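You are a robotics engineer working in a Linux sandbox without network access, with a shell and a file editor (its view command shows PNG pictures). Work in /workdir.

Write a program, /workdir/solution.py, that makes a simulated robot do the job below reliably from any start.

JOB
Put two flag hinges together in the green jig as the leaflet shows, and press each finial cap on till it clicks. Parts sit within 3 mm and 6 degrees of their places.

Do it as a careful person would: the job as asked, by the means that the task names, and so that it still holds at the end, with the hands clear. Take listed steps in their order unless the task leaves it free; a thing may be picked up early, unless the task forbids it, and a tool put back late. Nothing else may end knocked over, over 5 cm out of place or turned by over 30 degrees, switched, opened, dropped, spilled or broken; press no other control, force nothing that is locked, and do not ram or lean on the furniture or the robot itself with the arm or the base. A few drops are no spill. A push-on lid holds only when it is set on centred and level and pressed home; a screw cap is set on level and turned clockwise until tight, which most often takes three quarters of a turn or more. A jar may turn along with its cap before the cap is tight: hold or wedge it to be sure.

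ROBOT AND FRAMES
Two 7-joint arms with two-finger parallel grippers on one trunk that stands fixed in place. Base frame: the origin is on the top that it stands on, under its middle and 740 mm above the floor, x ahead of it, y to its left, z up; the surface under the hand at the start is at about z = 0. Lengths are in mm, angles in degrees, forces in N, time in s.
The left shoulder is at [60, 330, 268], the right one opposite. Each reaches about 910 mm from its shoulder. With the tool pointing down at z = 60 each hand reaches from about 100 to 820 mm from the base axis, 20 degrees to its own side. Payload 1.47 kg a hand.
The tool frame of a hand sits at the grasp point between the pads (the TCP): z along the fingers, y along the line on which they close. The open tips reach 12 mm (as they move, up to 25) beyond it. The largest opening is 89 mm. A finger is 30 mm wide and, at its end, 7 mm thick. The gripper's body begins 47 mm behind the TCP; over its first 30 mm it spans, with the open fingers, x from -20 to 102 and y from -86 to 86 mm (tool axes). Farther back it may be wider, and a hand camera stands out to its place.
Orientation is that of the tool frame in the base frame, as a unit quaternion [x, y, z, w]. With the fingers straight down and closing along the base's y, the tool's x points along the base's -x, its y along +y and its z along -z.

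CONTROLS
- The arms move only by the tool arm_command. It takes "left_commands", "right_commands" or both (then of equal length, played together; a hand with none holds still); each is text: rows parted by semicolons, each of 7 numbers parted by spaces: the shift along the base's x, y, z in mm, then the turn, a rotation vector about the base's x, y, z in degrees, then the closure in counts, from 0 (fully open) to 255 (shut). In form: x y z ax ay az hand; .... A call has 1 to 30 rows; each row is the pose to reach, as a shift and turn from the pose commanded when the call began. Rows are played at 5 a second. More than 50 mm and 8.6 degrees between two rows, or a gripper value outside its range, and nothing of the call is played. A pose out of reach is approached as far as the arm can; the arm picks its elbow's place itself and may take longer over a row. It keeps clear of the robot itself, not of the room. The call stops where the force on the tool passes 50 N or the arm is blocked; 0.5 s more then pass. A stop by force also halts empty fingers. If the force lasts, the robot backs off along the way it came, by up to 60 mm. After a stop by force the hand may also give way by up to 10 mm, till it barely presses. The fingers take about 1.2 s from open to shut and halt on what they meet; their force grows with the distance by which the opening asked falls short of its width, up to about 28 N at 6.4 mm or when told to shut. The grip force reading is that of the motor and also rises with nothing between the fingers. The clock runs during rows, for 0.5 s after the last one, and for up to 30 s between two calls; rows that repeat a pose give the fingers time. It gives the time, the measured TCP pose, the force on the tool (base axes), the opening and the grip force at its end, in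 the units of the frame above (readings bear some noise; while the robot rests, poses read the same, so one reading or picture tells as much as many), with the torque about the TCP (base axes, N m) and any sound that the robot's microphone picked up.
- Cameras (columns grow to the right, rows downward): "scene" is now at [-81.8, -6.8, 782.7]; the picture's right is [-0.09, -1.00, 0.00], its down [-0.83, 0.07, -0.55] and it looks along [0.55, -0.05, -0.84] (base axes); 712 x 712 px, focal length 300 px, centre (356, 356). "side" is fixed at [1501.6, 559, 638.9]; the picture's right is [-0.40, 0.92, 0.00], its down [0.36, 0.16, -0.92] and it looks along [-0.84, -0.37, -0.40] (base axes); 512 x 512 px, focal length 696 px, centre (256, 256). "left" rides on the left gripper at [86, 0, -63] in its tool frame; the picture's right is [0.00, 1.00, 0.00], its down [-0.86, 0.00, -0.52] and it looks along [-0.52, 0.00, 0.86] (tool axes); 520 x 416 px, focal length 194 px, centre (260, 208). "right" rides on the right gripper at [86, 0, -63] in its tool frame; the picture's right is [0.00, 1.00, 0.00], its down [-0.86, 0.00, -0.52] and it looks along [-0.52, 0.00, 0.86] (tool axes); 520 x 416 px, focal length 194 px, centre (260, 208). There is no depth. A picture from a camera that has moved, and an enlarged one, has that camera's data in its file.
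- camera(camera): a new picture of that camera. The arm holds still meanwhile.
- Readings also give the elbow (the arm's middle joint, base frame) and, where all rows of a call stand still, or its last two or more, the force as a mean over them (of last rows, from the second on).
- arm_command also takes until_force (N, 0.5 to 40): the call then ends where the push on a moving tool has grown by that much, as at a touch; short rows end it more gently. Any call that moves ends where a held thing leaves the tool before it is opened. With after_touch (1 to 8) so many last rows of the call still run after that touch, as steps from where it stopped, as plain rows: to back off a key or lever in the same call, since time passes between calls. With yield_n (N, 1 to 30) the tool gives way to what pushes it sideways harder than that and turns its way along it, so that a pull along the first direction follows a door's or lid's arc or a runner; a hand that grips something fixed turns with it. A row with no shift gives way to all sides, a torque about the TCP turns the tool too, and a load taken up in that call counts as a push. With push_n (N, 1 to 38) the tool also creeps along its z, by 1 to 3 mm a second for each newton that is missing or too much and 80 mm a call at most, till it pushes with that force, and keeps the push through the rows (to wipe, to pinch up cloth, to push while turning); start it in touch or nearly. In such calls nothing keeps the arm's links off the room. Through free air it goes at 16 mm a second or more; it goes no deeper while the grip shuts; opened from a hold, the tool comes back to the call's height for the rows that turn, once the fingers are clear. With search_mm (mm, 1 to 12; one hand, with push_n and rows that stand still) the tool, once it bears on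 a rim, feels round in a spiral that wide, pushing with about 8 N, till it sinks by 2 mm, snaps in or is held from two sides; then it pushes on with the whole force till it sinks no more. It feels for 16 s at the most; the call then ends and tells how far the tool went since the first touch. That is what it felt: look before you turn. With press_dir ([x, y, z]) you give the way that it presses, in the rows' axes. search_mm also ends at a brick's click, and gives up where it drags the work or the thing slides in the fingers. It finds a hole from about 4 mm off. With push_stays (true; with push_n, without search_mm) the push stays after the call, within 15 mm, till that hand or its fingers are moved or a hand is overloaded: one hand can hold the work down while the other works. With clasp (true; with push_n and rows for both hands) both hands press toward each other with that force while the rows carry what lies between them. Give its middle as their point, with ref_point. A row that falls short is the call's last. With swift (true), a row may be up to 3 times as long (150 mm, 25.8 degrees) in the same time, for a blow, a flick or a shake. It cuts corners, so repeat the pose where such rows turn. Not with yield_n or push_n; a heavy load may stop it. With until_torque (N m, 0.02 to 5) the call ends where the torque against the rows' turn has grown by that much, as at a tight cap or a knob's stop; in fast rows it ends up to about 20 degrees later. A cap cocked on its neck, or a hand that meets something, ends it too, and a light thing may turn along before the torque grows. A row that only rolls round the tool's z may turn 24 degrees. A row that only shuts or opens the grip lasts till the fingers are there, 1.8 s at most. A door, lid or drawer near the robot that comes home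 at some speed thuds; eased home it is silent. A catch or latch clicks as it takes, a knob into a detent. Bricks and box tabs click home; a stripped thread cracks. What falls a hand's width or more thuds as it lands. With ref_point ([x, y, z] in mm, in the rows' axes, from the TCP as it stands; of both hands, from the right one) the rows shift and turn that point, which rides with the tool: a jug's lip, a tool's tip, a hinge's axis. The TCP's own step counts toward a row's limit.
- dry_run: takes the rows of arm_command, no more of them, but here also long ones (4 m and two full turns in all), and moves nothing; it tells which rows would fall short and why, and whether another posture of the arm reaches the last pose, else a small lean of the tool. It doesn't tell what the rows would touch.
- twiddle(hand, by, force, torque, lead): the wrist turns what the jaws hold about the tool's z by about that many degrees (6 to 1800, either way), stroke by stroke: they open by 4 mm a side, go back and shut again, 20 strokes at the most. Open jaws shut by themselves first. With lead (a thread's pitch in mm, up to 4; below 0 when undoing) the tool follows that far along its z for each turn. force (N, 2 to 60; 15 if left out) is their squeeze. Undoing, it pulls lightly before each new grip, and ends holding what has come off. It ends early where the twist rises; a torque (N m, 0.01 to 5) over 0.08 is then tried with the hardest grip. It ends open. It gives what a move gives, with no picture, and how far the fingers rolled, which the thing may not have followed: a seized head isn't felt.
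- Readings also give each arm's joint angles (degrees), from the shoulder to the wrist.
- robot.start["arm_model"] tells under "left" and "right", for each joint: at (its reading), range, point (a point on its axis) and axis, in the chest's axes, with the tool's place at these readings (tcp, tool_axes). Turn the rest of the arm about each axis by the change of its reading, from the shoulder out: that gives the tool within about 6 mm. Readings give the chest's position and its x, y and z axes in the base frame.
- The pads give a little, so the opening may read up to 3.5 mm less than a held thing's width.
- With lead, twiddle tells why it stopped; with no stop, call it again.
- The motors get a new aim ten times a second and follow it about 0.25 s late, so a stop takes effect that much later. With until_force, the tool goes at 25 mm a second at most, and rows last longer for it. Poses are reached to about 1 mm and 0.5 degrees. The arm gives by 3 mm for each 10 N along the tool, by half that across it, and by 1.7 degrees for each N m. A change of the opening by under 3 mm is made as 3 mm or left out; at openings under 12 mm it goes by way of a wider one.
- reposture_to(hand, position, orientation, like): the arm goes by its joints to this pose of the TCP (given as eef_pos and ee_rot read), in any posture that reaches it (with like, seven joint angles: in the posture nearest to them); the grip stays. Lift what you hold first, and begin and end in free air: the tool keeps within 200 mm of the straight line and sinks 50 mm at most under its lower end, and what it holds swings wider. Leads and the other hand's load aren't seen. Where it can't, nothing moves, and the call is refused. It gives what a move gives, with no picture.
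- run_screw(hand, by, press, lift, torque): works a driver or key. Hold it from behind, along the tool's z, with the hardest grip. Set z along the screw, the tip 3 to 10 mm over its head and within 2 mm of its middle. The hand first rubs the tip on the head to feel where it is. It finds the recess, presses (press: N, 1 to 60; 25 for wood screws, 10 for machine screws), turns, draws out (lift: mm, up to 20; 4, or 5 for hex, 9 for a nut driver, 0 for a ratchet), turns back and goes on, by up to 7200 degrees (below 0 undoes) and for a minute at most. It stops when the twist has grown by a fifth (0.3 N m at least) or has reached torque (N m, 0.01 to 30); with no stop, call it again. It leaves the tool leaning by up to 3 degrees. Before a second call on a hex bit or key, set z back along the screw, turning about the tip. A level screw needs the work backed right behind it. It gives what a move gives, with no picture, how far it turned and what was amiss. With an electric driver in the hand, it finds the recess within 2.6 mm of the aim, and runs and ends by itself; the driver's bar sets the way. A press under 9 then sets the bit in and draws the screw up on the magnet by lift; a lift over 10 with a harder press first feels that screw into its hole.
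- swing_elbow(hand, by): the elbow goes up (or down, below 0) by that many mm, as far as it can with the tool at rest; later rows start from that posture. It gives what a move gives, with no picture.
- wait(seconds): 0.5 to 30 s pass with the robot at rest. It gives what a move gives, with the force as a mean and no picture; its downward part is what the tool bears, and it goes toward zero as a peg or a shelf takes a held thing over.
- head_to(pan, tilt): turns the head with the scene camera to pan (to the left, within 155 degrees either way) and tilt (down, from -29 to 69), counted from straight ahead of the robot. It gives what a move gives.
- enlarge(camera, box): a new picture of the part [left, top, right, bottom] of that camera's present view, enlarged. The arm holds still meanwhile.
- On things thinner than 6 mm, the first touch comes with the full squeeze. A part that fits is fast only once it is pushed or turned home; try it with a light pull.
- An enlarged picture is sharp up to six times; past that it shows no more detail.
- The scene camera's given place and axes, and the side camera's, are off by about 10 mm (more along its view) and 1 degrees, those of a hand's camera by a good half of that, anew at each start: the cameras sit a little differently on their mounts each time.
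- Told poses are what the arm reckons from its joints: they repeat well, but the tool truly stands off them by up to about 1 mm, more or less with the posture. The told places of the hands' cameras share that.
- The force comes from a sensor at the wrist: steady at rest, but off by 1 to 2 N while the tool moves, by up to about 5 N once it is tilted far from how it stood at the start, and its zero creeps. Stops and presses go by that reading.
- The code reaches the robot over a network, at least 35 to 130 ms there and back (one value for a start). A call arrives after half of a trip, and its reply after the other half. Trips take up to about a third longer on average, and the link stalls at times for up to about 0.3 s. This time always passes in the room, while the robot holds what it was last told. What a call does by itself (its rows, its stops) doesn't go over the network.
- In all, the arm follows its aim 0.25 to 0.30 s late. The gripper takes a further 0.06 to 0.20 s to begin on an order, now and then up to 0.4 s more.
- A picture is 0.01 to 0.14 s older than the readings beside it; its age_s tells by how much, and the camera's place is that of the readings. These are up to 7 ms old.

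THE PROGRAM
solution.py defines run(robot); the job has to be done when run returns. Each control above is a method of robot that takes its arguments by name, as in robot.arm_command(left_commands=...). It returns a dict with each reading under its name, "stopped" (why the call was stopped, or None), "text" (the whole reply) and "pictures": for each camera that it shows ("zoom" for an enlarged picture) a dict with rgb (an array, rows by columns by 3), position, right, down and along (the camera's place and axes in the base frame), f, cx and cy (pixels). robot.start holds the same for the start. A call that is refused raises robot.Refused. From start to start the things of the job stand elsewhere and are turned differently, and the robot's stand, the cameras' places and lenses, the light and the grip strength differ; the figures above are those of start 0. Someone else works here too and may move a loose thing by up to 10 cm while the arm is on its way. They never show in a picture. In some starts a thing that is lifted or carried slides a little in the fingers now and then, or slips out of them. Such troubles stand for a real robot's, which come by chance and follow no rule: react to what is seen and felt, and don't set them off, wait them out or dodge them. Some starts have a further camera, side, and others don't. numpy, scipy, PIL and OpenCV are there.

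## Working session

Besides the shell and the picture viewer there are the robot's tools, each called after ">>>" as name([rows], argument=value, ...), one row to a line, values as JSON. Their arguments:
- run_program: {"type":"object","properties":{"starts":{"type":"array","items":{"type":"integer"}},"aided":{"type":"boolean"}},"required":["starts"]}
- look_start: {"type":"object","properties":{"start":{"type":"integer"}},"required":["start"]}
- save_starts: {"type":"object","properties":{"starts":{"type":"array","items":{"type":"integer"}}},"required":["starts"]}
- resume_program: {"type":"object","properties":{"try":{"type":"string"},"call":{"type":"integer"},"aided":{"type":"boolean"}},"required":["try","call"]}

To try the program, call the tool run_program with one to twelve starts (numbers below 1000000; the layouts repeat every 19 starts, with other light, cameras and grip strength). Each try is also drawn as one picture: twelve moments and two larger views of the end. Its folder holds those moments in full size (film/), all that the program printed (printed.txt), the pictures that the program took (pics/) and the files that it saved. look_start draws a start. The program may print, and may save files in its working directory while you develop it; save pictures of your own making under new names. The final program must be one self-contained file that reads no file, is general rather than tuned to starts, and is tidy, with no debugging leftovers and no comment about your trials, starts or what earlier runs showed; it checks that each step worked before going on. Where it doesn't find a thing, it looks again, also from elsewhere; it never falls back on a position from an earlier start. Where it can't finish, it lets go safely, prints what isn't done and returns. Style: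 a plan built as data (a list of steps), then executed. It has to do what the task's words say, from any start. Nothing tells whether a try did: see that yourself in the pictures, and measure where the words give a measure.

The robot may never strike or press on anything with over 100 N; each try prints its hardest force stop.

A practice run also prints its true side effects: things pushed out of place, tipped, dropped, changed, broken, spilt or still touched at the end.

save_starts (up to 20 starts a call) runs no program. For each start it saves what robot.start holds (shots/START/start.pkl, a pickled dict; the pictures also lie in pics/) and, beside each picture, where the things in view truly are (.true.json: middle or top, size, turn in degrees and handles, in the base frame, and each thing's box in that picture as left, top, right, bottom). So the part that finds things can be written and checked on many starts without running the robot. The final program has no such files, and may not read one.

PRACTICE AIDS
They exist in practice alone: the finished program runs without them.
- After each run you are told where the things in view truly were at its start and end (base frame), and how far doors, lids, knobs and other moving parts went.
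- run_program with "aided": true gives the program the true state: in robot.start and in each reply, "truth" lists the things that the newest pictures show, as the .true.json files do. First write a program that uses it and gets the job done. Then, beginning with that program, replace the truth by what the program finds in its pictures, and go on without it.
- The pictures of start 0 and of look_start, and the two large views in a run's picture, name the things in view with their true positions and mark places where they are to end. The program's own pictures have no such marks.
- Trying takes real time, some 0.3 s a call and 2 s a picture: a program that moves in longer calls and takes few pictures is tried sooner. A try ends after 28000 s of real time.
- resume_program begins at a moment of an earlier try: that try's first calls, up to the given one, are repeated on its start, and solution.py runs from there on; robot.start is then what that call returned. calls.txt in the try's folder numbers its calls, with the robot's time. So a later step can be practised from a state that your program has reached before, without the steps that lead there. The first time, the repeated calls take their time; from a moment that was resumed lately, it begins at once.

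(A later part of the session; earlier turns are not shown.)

```bash
cd /workdir && ls runs/033_start100 && ls runs/033_start100/pics | wc -l && head -c 600 runs/033_start100/calls.txt && grep -n "" runs/033_start100/calls.txt | sed -n 380,480p | cut -c1-220
```

```text
calls.txt
film
film.png
pics
printed.txt
solution.py
2912
1 1.9 s reposture_to
2 3.6 s reposture_to
3 5.4 s arm_command
4 5.5 s enlarge
5 5.7 s enlarge
6 7.3 s arm_command
7 7.4 s enlarge
8 7.5 s enlarge
9 9.9 s arm_command
10 10.0 s enlarge
11 10.1 s enlarge
12 12.0 s arm_command
13 12.1 s enlarge
14 12.2 s enlarge
15 12.8 s camera
16 16.2 s reposture_to
17 16.3 s camera
18 19.6 s reposture_to
19 19.7 s camera
20 20.9 s reposture_to
21 21.0 s camera
22 24.3 s reposture_to
23 24.4 s camera
24 27.7 s reposture_to
25 27.8 s camera
26 39.1 s reposture_to
27 42.9 s reposture_to
28 43.0 s enlarge
29 45.6 s reposture_to
30 45.7 s enlarge
31 47.8 s repostur380:380 992.1 s arm_command
381:381 996.6 s reposture_to
382:382 996.7 s enlarge
383:383 999.8 s arm_command
384:384 999.9 s enlarge
385:385 1002.2 s arm_command
386:386 1003.6 s arm_command
387:387 1005.1 s arm_command
388:388 1007.5 s arm_command
389:389 1009.7 s reposture_to
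390:390 1009.8 s enlarge
391:391 1009.9 s enlarge
392:392 1012.4 s arm_command
393:393 1017.8 s arm_command
394:394 1019.2 s arm_command
395:395 1021.4 s arm_command
396:396 1021.5 s enlarge
397:397 1025.8 s arm_command
398:398 1028.6 s reposture_to
399:399 1028.7 s enlarge
400:400 1032.5 s arm_command
401:401 1032.7 s enlarge
402:402 1034.7 s arm_command
403:403 1036.2 s arm_command
404:404 1037.4 s arm_command
405:405 1039.7 s arm_command
406:406 1041.8 s reposture_to
407:407 1041.9 s enlarge
408:408 1042.0 s enlarge
409:409 1044.5 s arm_command
410:410 1048.5 s arm_command
411:411 1049.8 s arm_command
412:412 1051.8 s arm_command
413:413 1052.0 s enlarge
414:414 1053.5 s arm_command
415:415 1056.5 s reposture_to
416:416 1056.6 s enlarge
417:417 1060.5 s arm_command
418:418 1060.6 s enlarge
419:419 1062.6 s arm_command
420:420 1064.1 s arm_command
421:421 1065.3 s arm_command
422:422 1067.9 s arm_command
423:423 1069.7 s reposture_to
424:424 1069.8 s enlarge
425:425 1071.2 s reposture_to
426:426 1071.3 s enlarge
427:427 1071.5 s enlarge
428:428 1074.2 s arm_command
429:429 1077.3 s arm_command
430:430 1094.6 s arm_command
431:431 1096.7 s arm_command
432:432 1098.7 s arm_command
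433:433 1098.8 s enlarge
434:434 1100.5 s reposture_to
435:435 1100.6 s enlarge
436:436 1102.4 s reposture_to
437:437 1102.5 s enlarge
438:438 1105.2 s reposture_to
439:439 1105.3 s enlarge
440:440 1107.6 s reposture_to
441:441 1107.7 s enlarge
442:442 1122.1 s reposture_to
443:443 1122.2 s enlarge
444:444 1124.9 s reposture_to
445:445 1127.2 s reposture_to
446:446 1129.8 s reposture_to
447:447 1131.7 s reposture_to
448:448 1131.8 s enlarge
449:449 1139.7 s reposture_to
450:450 1139.8 s enlarge
451:451 1140.0 s enlarge
452:452 1142.9 s reposture_to
453:453 1145.7 s reposture_to
454:454 1147.3 s reposture_to
455:455 1149.7 s reposture_to
456:456 1152.8 s reposture_to
457:457 1152.9 s enlarge
458:458 1172.1 s enlarge
459:459 1194.4 s reposture_to
460:460 1194.5 s enlarge
461:461 1197.7 s reposture_to
462:462 1197.8 s enlarge
463:463 1216.0 s reposture_to
464:464 1216.2 s enlarge
465:465 1219.0 s reposture_to
466:466 1220.7 s reposture_to
467:467 1220.8 s enlarge
468:468 1230.8 s reposture_to
469:469 1232.5 s reposture_to
470:470 1232.6 s enlarge
471:471 1232.8 s enlarge
472:472 1232.9 s enlarge
473:473 1236.4 s reposture_to
474:474 1236.5 s enlarge
475:475 1239.8 s reposture_to
476:476 1239.9 s enlarge
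477:477 1243.0 s reposture_to
478:478 1244.6 s reposture_to
479:479 1247.0 s reposture_to
480:480 1248.8 s reposture_to
```

View /workdir/runs/033_start100/film.png

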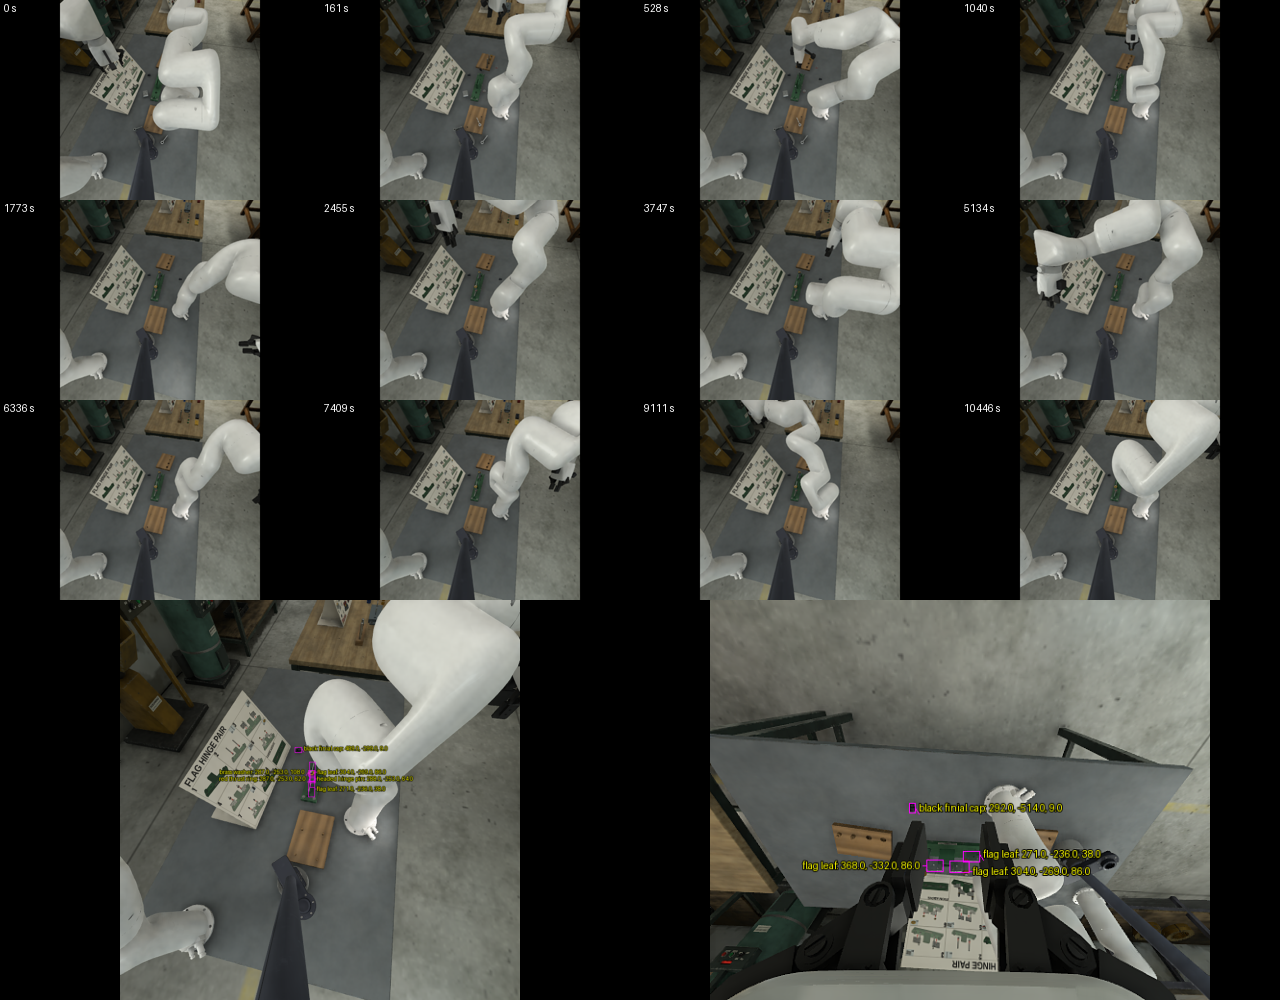

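```bash
cd /workdir && ls runs/033_start100/pics | grep png | awk -F_ '{print $1}' | sort -n | uniq | sed -n 1,400p | tr '\n' ' ' | cut -c1-1500; echo; cat src/p9_handling.py
```

```text
000 005 006 008 009 011 012 015 016 017 019 022 024 026 029 033 036 038 044 047 050 054 056 059 061 064 065 066 068 071 072 076 078 081 083 088 090 093 095 100 102 105 107 110 112 114 116 119 121 123 125 128 130 141 143 151 159 161 168 174 175 180 183 185 192 197 198 203 212 214 230 231 237 248 250 256 264 266 275 276 282 289 292 300 301 306 315 317 323 324 329 339 341 354 368 370 377 378 383 386 388 396 405 407 419 427 429 435 436 441 444 446 453 454 459 462 464 470 472 473 480 482 484 486 488 490 495 497 498 505 506 508 510 513 516 519 520 521 523 525 532 534 536 543 546 548 550 552 556 559 561 563 565 567 572 576 580 585 587 589 591 593 595 598 600 602 603 605 606 609 611 613 615 620 625 629 633 637 639 644 646 649 650 652 654 656 657 660 661 664 666 671 673 675 677 681 683 688 691 698 700 703 705 706 707 709 710 712 714 718 720 725 728 733 735 742 744 749 750 752 755 762 764 766 768 770 771 772 774 776 778 780 783 785 787 789 793 796 798 800 801 803 805 806 808 810 815 817 819 820 822 824 827 829 830 831 833 835 838 841 842 845 847 852 854 859 861 866 868 871 872 873 875 878 880 884 886 889 890 891 893 896 898 901 903 905 907 909 911 914 916 918 920 922 924 926 927 929 931 933 937 940 941 943 948 950 952 954 958 959 962 964 966 967 969 970 971 973 975 977 978 982 984 986 988 991 993 995 997 998 1000 1002 1004 1005 1007 1009 1012 1014 1016 1018 1020 1021 1024 1026 1030 1031 1033 1035 1037 1039 1040 1042 1044 1046 1051 1053 1055 1056 1058 1061 1063 1066 1070 1072 1075 1076 



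# ---------------------------------------------------------------- handling parts

TOUCH = 5.0             # N: the push at which a feeling move ends
FIRM = 40.0             # N: the hardest push on a cap
HOME = 3.5              # a part that is felt to land no higher than this over its goal is there

# Where to feel for a pin's tip, and for a socket: along the grip and across it.
TIP_PROBES = ((0, 3), (0, -3), (3, 0), (-3, 0), (0, 6), (0, -6))
SOCKET_PROBES = ((0.9, 0), (-0.9, 0), (0, 1.4), (0, -1.4), (0, 2.8), (0, -2.8), (0, 4.2), (0, -4.2), (0, 0))


def has_entered(short, depth):
    """Whether a part that lands so far over its goal has found the way down to it."""
    return short < (max(depth - 5.5, HOME) if depth else ENTRY - 1)


def is_turned(planned, at):
    """Whether a pose is so far turned from the planned one that the wrist needs other room."""
    return np.linalg.norm(rotation_vector(planned, at)) > 3


def pivoted(load, pads, angle):
    return pose(pads) @ turn(Y, angle) @ pose(-pads) @ load.at


def held_part(view, load, pads, down):
    """How a part is seen to sit between the pads; it may have swung about them and slid down."""
    def merit(guess):
        along_sight = (guess.middle - load.middle) @ unit(load.middle - view.eye)
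        return guess.score - 0.35 * np.tanh(guess.offset_from(load) / 12 + abs(along_sight) / 7)

    seen = max(fit_closely(view, load, ACROSS), fit_closely(view, load, IN_FINGERS), key=merit)
    if seen.score > 0.6 and seen.offset_from(load) < 1.8:
        return seen
    slips = [*grid((0, 4, 8), (0,), np.arange(-36, 37, 12)), *grid((4, 10, 15, 20), np.arange(-8, 9, 4), (0,))]
    guesses = [load.placed(pose(slide * down * [1, 0, 1] + aside * np.cross(Y, down)) @ pivoted(load, pads, angle))
               for slide, aside, angle in slips if slide < 8 + load.kind.height / 3]
    return max(seen, *(fit_closely(view, guess, IN_FINGERS) for guess in guesses), key=merit)


def held_pin(view, pin, pads, felt):
    """The same for a pin. A shift across the pads looks like one along its axis, unless its reach has been felt."""
    way, freedom = (X, PIVOTING) if felt else (Z, DANGLING)
    guesses = [pin.placed(pivoted(pin, pads, angle) @ pose(slide * way))
               for slide, angle in grid(np.arange(-9, 7, 3), np.arange(-25, 26, 5))]
    return max((fit_closely(view, guess, freedom, axes=guess.at[:3, :3], pivot=pads) for guess in guesses),
               key=lambda seen: seen.score - np.interp(seen.offset_from(pin), (0, 4, 50), (0, 0.05, 0.15)))


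class Hands:
    """Picks parts up, puts them down and presses on them."""

    def __init__(self, planner):
        self.planner, self.mover, self.bench = planner, planner.mover, planner.bench
        self.unseen = set()     # the parts that a hand on its way to them did not see

    def reach(self, arm, target, stance):
        """Swings to a pose near a stance, in a posture like its own."""
        joints = self.mover.follow(arm, [target], stance.joints)
        if joints is None:
            raise Trouble("the pose is out of reach")
        self.mover.travel(arm, target, joints[0])

    def sight(self, arm, part):
        """Measures a part afresh from where the hand is; tells whether it is still there."""
        view = arm.view(part.middle, part.shape.radius + 12)
        steep = angle_between(view.eye - part.middle, Z) < 50 and not is_leaning(part)
        freedom = ACROSS if not steep else SLIDING if part.kind.round and abs(part.at[2, 2]) > 0.99 else ON_TOP
        seen = fit_closely(view, part, freedom, self.bench.besides(part))
        log("sight", seen.middle - part.middle, rotation_vector(part.at, seen.at), "%.2f" % seen.score)
        if seen.score < 0.35 or seen.offset_from(part) > 6:
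            return False
        part.at = seen.at
        return True

    def approach(self, transfer):
        """Brings the open fingers round a part, with two looks at it on the way."""
        arm, part = transfer.arm, transfer.part
        tool = inverse(part.at) @ transfer.pick.at
        for back, step in ((40, 20), (5, 5)):
            if not self.sight(arm, part) and part not in self.unseen:
                self.unseen.add(part)
                raise Trouble(f"the {part.kind.name} is not seen where it was")
            at = part.at @ tool
            if is_turned(transfer.pick.at, at) and self.mover.follow(arm, [at, backed(at, 40)], arm.joints) is None:
                raise Trouble(f"the arm has no room to take the {part.kind.name} as it lies")
            stopped = arm.line(backed(at, back), step, until_force=TOUCH)
            if stopped:
                break
        self.unseen.discard(part)
        if not stopped:
            arm.line(part.at @ tool, 1.5, until_force=TOUCH)
        log("at grip", six(inverse(part.at @ tool) @ arm.at))
        if distance(arm.at, part.at @ tool) > 3:
            raise Trouble(f"the fingers met something on their way to the {part.kind.name}")

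    @staticmethod
    def skim(arm, grip):
        """Feels for the top under the open fingers, and takes the height at which they just graze it as they close."""
        planned = arm.aim
        growth = (finger_reach(grip.pinch.width) - finger_reach(grip.opening)) * -planned[2, 2]
        touched = arm.line(lifted(planned, -growth - 3.5), 0.8, until_force=3)
        log("skim", bool(touched), arm.at[2, 3] + growth - planned[2, 3], arm.reading("contact_force"))
        arm.line(lifted(planned, arm.at[2, 3] + growth - 0.3 - planned[2, 3]) if touched else planned)

    def pick(self, transfer):
        arm, part, grip = transfer.arm, transfer.part, transfer.grip
        start = backed(transfer.pick.at, STAND_OFF)
        arm.set_gap(grip.opening)
        self.reach(arm, start, transfer.pick)
        try:
            self.approach(transfer)
            if grip.skims:
                self.skim(arm, grip)
            arm.set_gap(0)
            if not arm.spans(grip.pinch.width):
                arm.set_gap(grip.opening)
                raise Trouble(f"the fingers did not close on the {part.kind.name}")
        except Trouble:
            arm.line(start, 15)
            raise
        arm.load, arm.grip = part.placed(inverse(grip.at)), grip
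        depth = self.bench.depth_on_pin(part)
        free, away = way_out(arm.aim, depth)[0], way_out(transfer.pick.at, depth)[1]
        self.bench.things.remove(part)
        if arm.play(between(arm.aim, free, 6) + between(free, away, 20)):
            arm.line(away, 15)
        self.check_hold(arm)

    @staticmethod
    def check_hold(arm):
        if not arm.holds():
            raise Trouble(f"the {arm.load.kind.name} has slipped out of the fingers")

    def measure_load(self, arm, felt):
        """Sees how the part sits in the fingers; tells whether it has slid in them."""
        self.check_hold(arm)
        load, width = arm.load, arm.grip.pinch.width
        hand = [obstacle(gripper_shape(round(width))), *(obstacle(FINGER, at) for at in finger_frames(width))]
        view = arm.in_hand(arm.view(carry(arm.at, load.middle), 1.3 * load.shape.radius + 8), hand)
        pads = (finger_reach(width) - 7) * Z
        log_load(arm, load)
        seen = held_pin(view, load, pads, felt) if load.kind is PIN else held_part(view, load, pads, -arm.at[2, :3])
        log("SLID" if seen.offset_from(load) > 2.5 else "load", seen.middle - load.middle, rotation_vector(load.at, seen.at), "%.2f" % seen.score, "gap", arm.gap)
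        if seen.score < 0.35:
            return False
        arm.load = seen
        return seen.offset_from(load) > 2.5 or is_turned(load.at, seen.at)

    def hover(self, arm, goal, stance, felt=False):
        """Brings the load before its goal; gives the stance that takes it there as it now sits in the fingers."""
        end = stance.at @ arm.load.at
        self.reach(arm, way_in(stance.at, goal.depth)[0], stance)
        if self.measure_load(arm, felt):
            stance = self.planner.putting(arm, arm.load, replace(arm.grip, at=inverse(arm.load.at)), goal)
            if not stance:
                raise Trouble(f"the {arm.load.kind.name} has slid too far in the fingers")
            end = stance.at @ arm.load.at
            self.reach(arm, way_in(stance.at, goal.depth)[0], stance)
            self.measure_load(arm, felt)
        return stance, end

    def sound(self, arm, goal, stance):
        """Feels on the jig's top, beside the socket, how far a pin reaches down from the fingers."""
        start, beside = arm.aim, pose(21 * self.bench.jig.at[:3, 1] + goal.depth * Z)
        spot = beside @ self.tool_for(arm, goal.poses[0], stance.at)
        arm.line(lifted(spot, 25), 15)
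        way = between(arm.aim, lifted(spot, 6), 5) + between(lifted(spot, 6), lifted(spot, -9), 1)
        if arm.play(way, until_force=TOUCH):
            log("SOUND" if abs(spot[2, 3] - arm.at[2, 3]) > 2.5 else "sound", arm.at[2, 3] - spot[2, 3])
            arm.load.at = arm.load.at @ shift(z=spot[2, 3] - arm.at[2, 3])
        arm.play(between(arm.aim, lifted(spot, 25), 10) + between(lifted(spot, 25), start, 15))

    @staticmethod
    def tool_for(arm, end, planned):
        """The tool's pose that puts its load there; a round part keeps the planned heading of the hand."""
        load = arm.load
        if not load.kind.round or abs(load.at[1, 2]) > 0.7:
            return end @ inverse(load.at)
        held = frame(load.at[:3, 3], load.at[:3, 2], Y)
        return frame(end[:3, 3], end[:3, 2], planned[:3, 1]) @ inverse(held)

    @staticmethod
    def feel_down(arm, target, depth):
        """Feels down to a pose, slowly where the load enters and where it lands; tells how far over it that ended."""
        heights = [depth + ENTRY, depth + 3, max(depth - 4, 2.5), 2.5, -8]
        arm.play([at for top, end, step in zip(heights, heights[1:], (4, 1.2, 5, 1.0))
                  for at in between(lifted(target, top), lifted(target, end), step)], until_force=TOUCH)
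        log("lowered %.1f of %.0f" % (arm.at[2, 3] - target[2, 3], depth))
        return arm.at[2, 3] - target[2, 3]

    @staticmethod
    def wriggle(arm, target):
        """Works a load that has landed early down to a pose; tells how far over it that ended."""
        if arm.at[2, 3] - target[2, 3] > HOME and arm.holds():
            arm.play([arm.aim], push_n=10, search_mm=4, press_dir=[0, 0, -1])
            log("SEARCHED", arm.at[:3, 3] - target[:3, 3])
        return arm.at[2, 3] - target[2, 3]

    def lower(self, arm, target, depth):
        """Lowers the load to a pose, feeling round for the way where it lands early; tells how far over it it ends."""
        kind, level, entry = arm.load.kind, frame(0 * Z, Z, target[:3, 1]), lifted(target, depth + ENTRY)
        arm.line(entry, 5, until_force=TOUCH)
        self.check_hold(arm)
        if distance(arm.at, entry) > 4:
            raise Trouble(f"the {kind.name} is held up on its way")
        short = self.feel_down(arm, target, depth)
        if not depth:
            return short
        for probe in SOCKET_PROBES if kind is PIN else TIP_PROBES:
            if not has_entered(short, depth) and arm.holds():
                spot, free = pose(carry(level, (*probe, 0))) @ target, lifted(arm.aim, max(depth + ENTRY - short, 0))
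                arm.play([*between(arm.aim, free, 4), lifted(spot, depth + ENTRY)])
                log("PROBE", probe)
                short = self.feel_down(arm, spot, depth)
        return self.wriggle(arm, target) if kind is PIN or has_entered(short, depth) else short

    @staticmethod
    def let_go(arm, stance):
        arm.set_gap(arm.grip.opening)
        arm.load = None
        near = backed(arm.aim, 24)
        arm.play(between(arm.aim, near, 8) + between(near, backed(stance.at, STAND_OFF), 20))

    def put(self, arm, goal, stance, aim=None):
        """Takes the load to its goal and lets go of it; aim tells by sight how far off the goal is. Gives the part."""
        kind = arm.load.kind
        for last in (False, False, True):
            stance, end = self.hover(arm, goal, stance)
            if kind is PIN and goal.depth:
                self.sound(arm, goal, stance)
                stance, end = self.hover(arm, goal, stance, felt=True)
            end = goal.nearest(end)
            end = pose(aim()) @ end if aim else end
            target = self.tool_for(arm, end, stance.at)
            short = self.lower(arm, target, goal.depth)
            wedged = kind is LEAF and goal.depth and short > HOME and not last
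            if has_entered(short, goal.depth) and not wedged or not arm.holds():
                self.let_go(arm, stance)
                return Thing(kind, lifted(end, short * (short > HOME) * bool(goal.depth)))
            arm.line(way_in(target, goal.depth)[1], 6)
            arm.line(way_in(stance.at, goal.depth)[0], 15)
        raise Trouble(f"the {kind.name} does not come to rest where it should")

    def put_by(self, arm, goal, stance):
        """Puts the load down on the table."""
        part = settled(self.put(arm, goal, stance))
        self.bench.things.append(part)
        return part

    def set_down(self, arm):
        """Puts the load down wherever it can, as it would rest or else as it is held."""
        held = arm.load.placed(arm.at @ arm.load.at)
        as_held = over_origin(held.kind, held.at)
        rests = [at for rest in held.kind.rests for at in either_way_up(held.kind, rest)]
        for rest, height, spot in itertools.product([*rests, as_held], (0, 4, 10), self.planner.free_spots(held)):
            goal, grip = Goal(pose(spot + height * Z) @ SPINS @ rest, 0), replace(arm.grip, at=inverse(arm.load.at))
            if angle_between((rest @ grip.at)[:3, 2], -Z) < MOST_TILT:
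                stance = self.planner.putting(arm, held, grip, goal)
                if stance:
                    return self.put_by(arm, goal, stance)
        raise Trouble(f"there is no room to put the {held.kind.name} down")

    @staticmethod
    def bear_down(arm):
        """Pushes harder step by step till a click is heard, and holds the fingertips on their spot as the arm gives."""
        tip, clicks, first = finger_reach(0) * Z, arm.rig.clicks, arm.aim
        spot, idle = carry(arm.at, tip), arm.reading("contact_force")[2]
        for _ in range(26):
            drift, give = carry(arm.at, tip) - spot, carry(arm.aim, tip) - carry(arm.at, tip)
            deeper = np.clip((FIRM + idle - arm.reading("contact_force")[2]) / 3, 0, 2)
            sideways = (deeper * give / max(-give[2], 5) - 0.8 * drift) * [1, 1, 0]
            log("bear", drift, arm.reading("contact_force"), arm.rig.clicks)
            if arm.rig.clicks > clicks or np.linalg.norm(drift[:2]) > 4 or arm.bear_on(sideways - deeper * Z):
                break
        arm.line(first, 6)

    def press(self, cap):
        """Presses on a cap with the shut fingertips; tells whether they felt it."""
        arm, stance = self.planner.pressing(cap)
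        self.planner.failures.append(stance.at)
        start, entry = way_in(stance.at, 0)
        arm.set_gap(0)
        self.reach(arm, start, stance)
        arm.line(entry, 15)
        felt = arm.line(lifted(stance.at, -6), 1.2, until_force=3)
        log("touch", arm.at[:3, 3] - stance.at[:3, 3], "tilt %.0f" % angle_between(stance.at[:3, 2], -Z))
        if felt:
            self.bear_down(arm)
        arm.play(between(arm.aim, entry, 6) + between(entry, start, 15))
        return bool(felt)
```

```bash
cd /workdir && ls runs/033_start100/pics | grep png | grep -E '^(4[0-6][0-9])_' | tr '\n' ' ' && python3 - <<'E'
from PIL import Image, ImageDraw
import glob
fs=[]
for n in (419,427,429,435,436,441,444,446):
    fs+=glob.glob(f'runs/033_start100/pics/{n}_*.png')
W=Image.new('RGB',(1400,700))
for i,f in enumerate(fs[:8]):
    im=Image.open(f).convert('RGB').resize((350,350)); ImageDraw.Draw(im).text((4,4),f.split('/')[-1],fill='yellow'); W.paste(im,(i%4*350,i//4*350))
W.save('dev/v.png')
E
```

```text
405_zoom.png 407_zoom.png 419_zoom.png 427_zoom.png 429_zoom.png 435_zoom.png 436_zoom.png 441_zoom.png 444_zoom.png 446_zoom.png 453_zoom.png 454_zoom.png 459_zoom.png 462_zoom.png 464_zoom.png 
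```

View /workdir/dev/v.png

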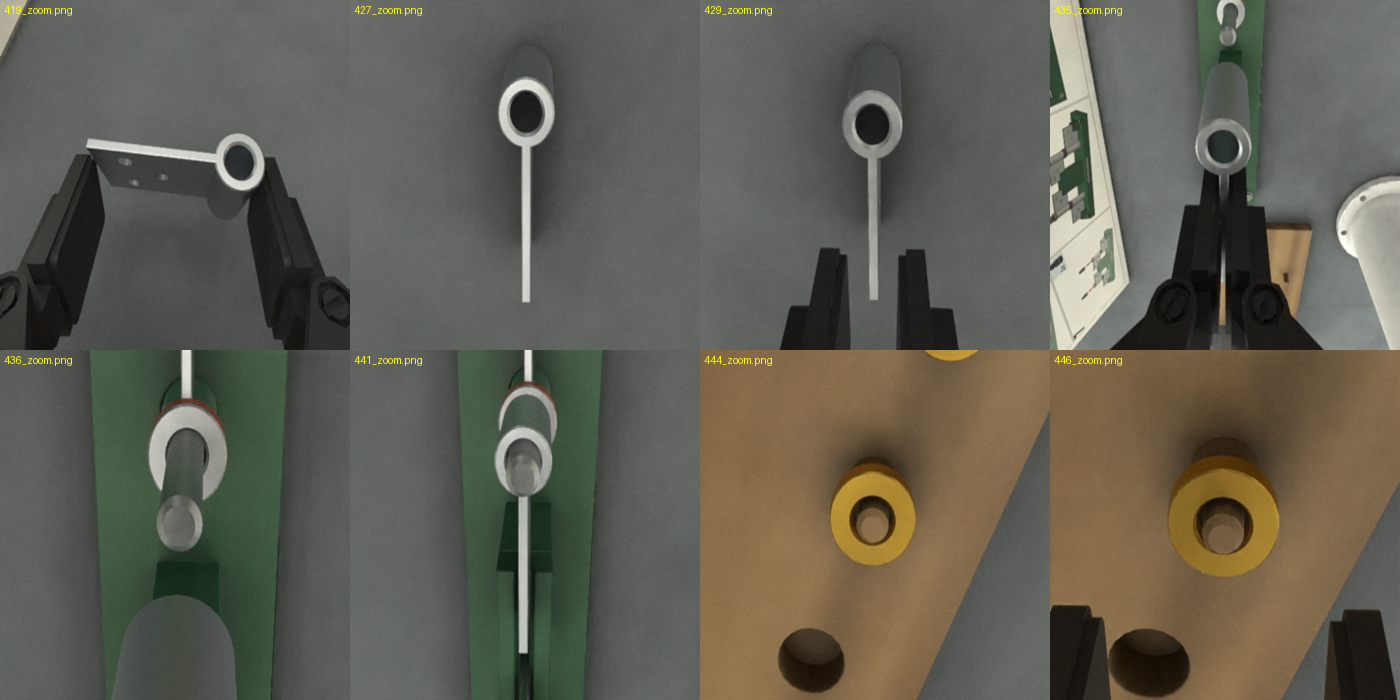

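```bash
cd /workdir && cat > dev/pp.py <<'E'
import sys,glob
from PIL import Image, ImageDraw
d=glob.glob(f'/workdir/runs/{sys.argv[1]}')[0]
fs=[]
for n in sys.argv[2:]:
    fs+=glob.glob(f'{d}/pics/{int(n):03d}_*.png')
W=Image.new('RGB',(1400,350*((len(fs)+3)//4)))
for i,f in enumerate(fs):
    im=Image.open(f).convert('RGB').resize((350,350)); ImageDraw.Draw(im).text((4,4),f.split('/')[-1],fill='yellow'); W.paste(im,(i%4*350,i//4*350))
W.save('/workdir/dev/v.png')
E
python3 dev/pp.py 033_start100 453 454 459 462 464 470 472 473 480 482 484 486
```

```text
(no output)
```

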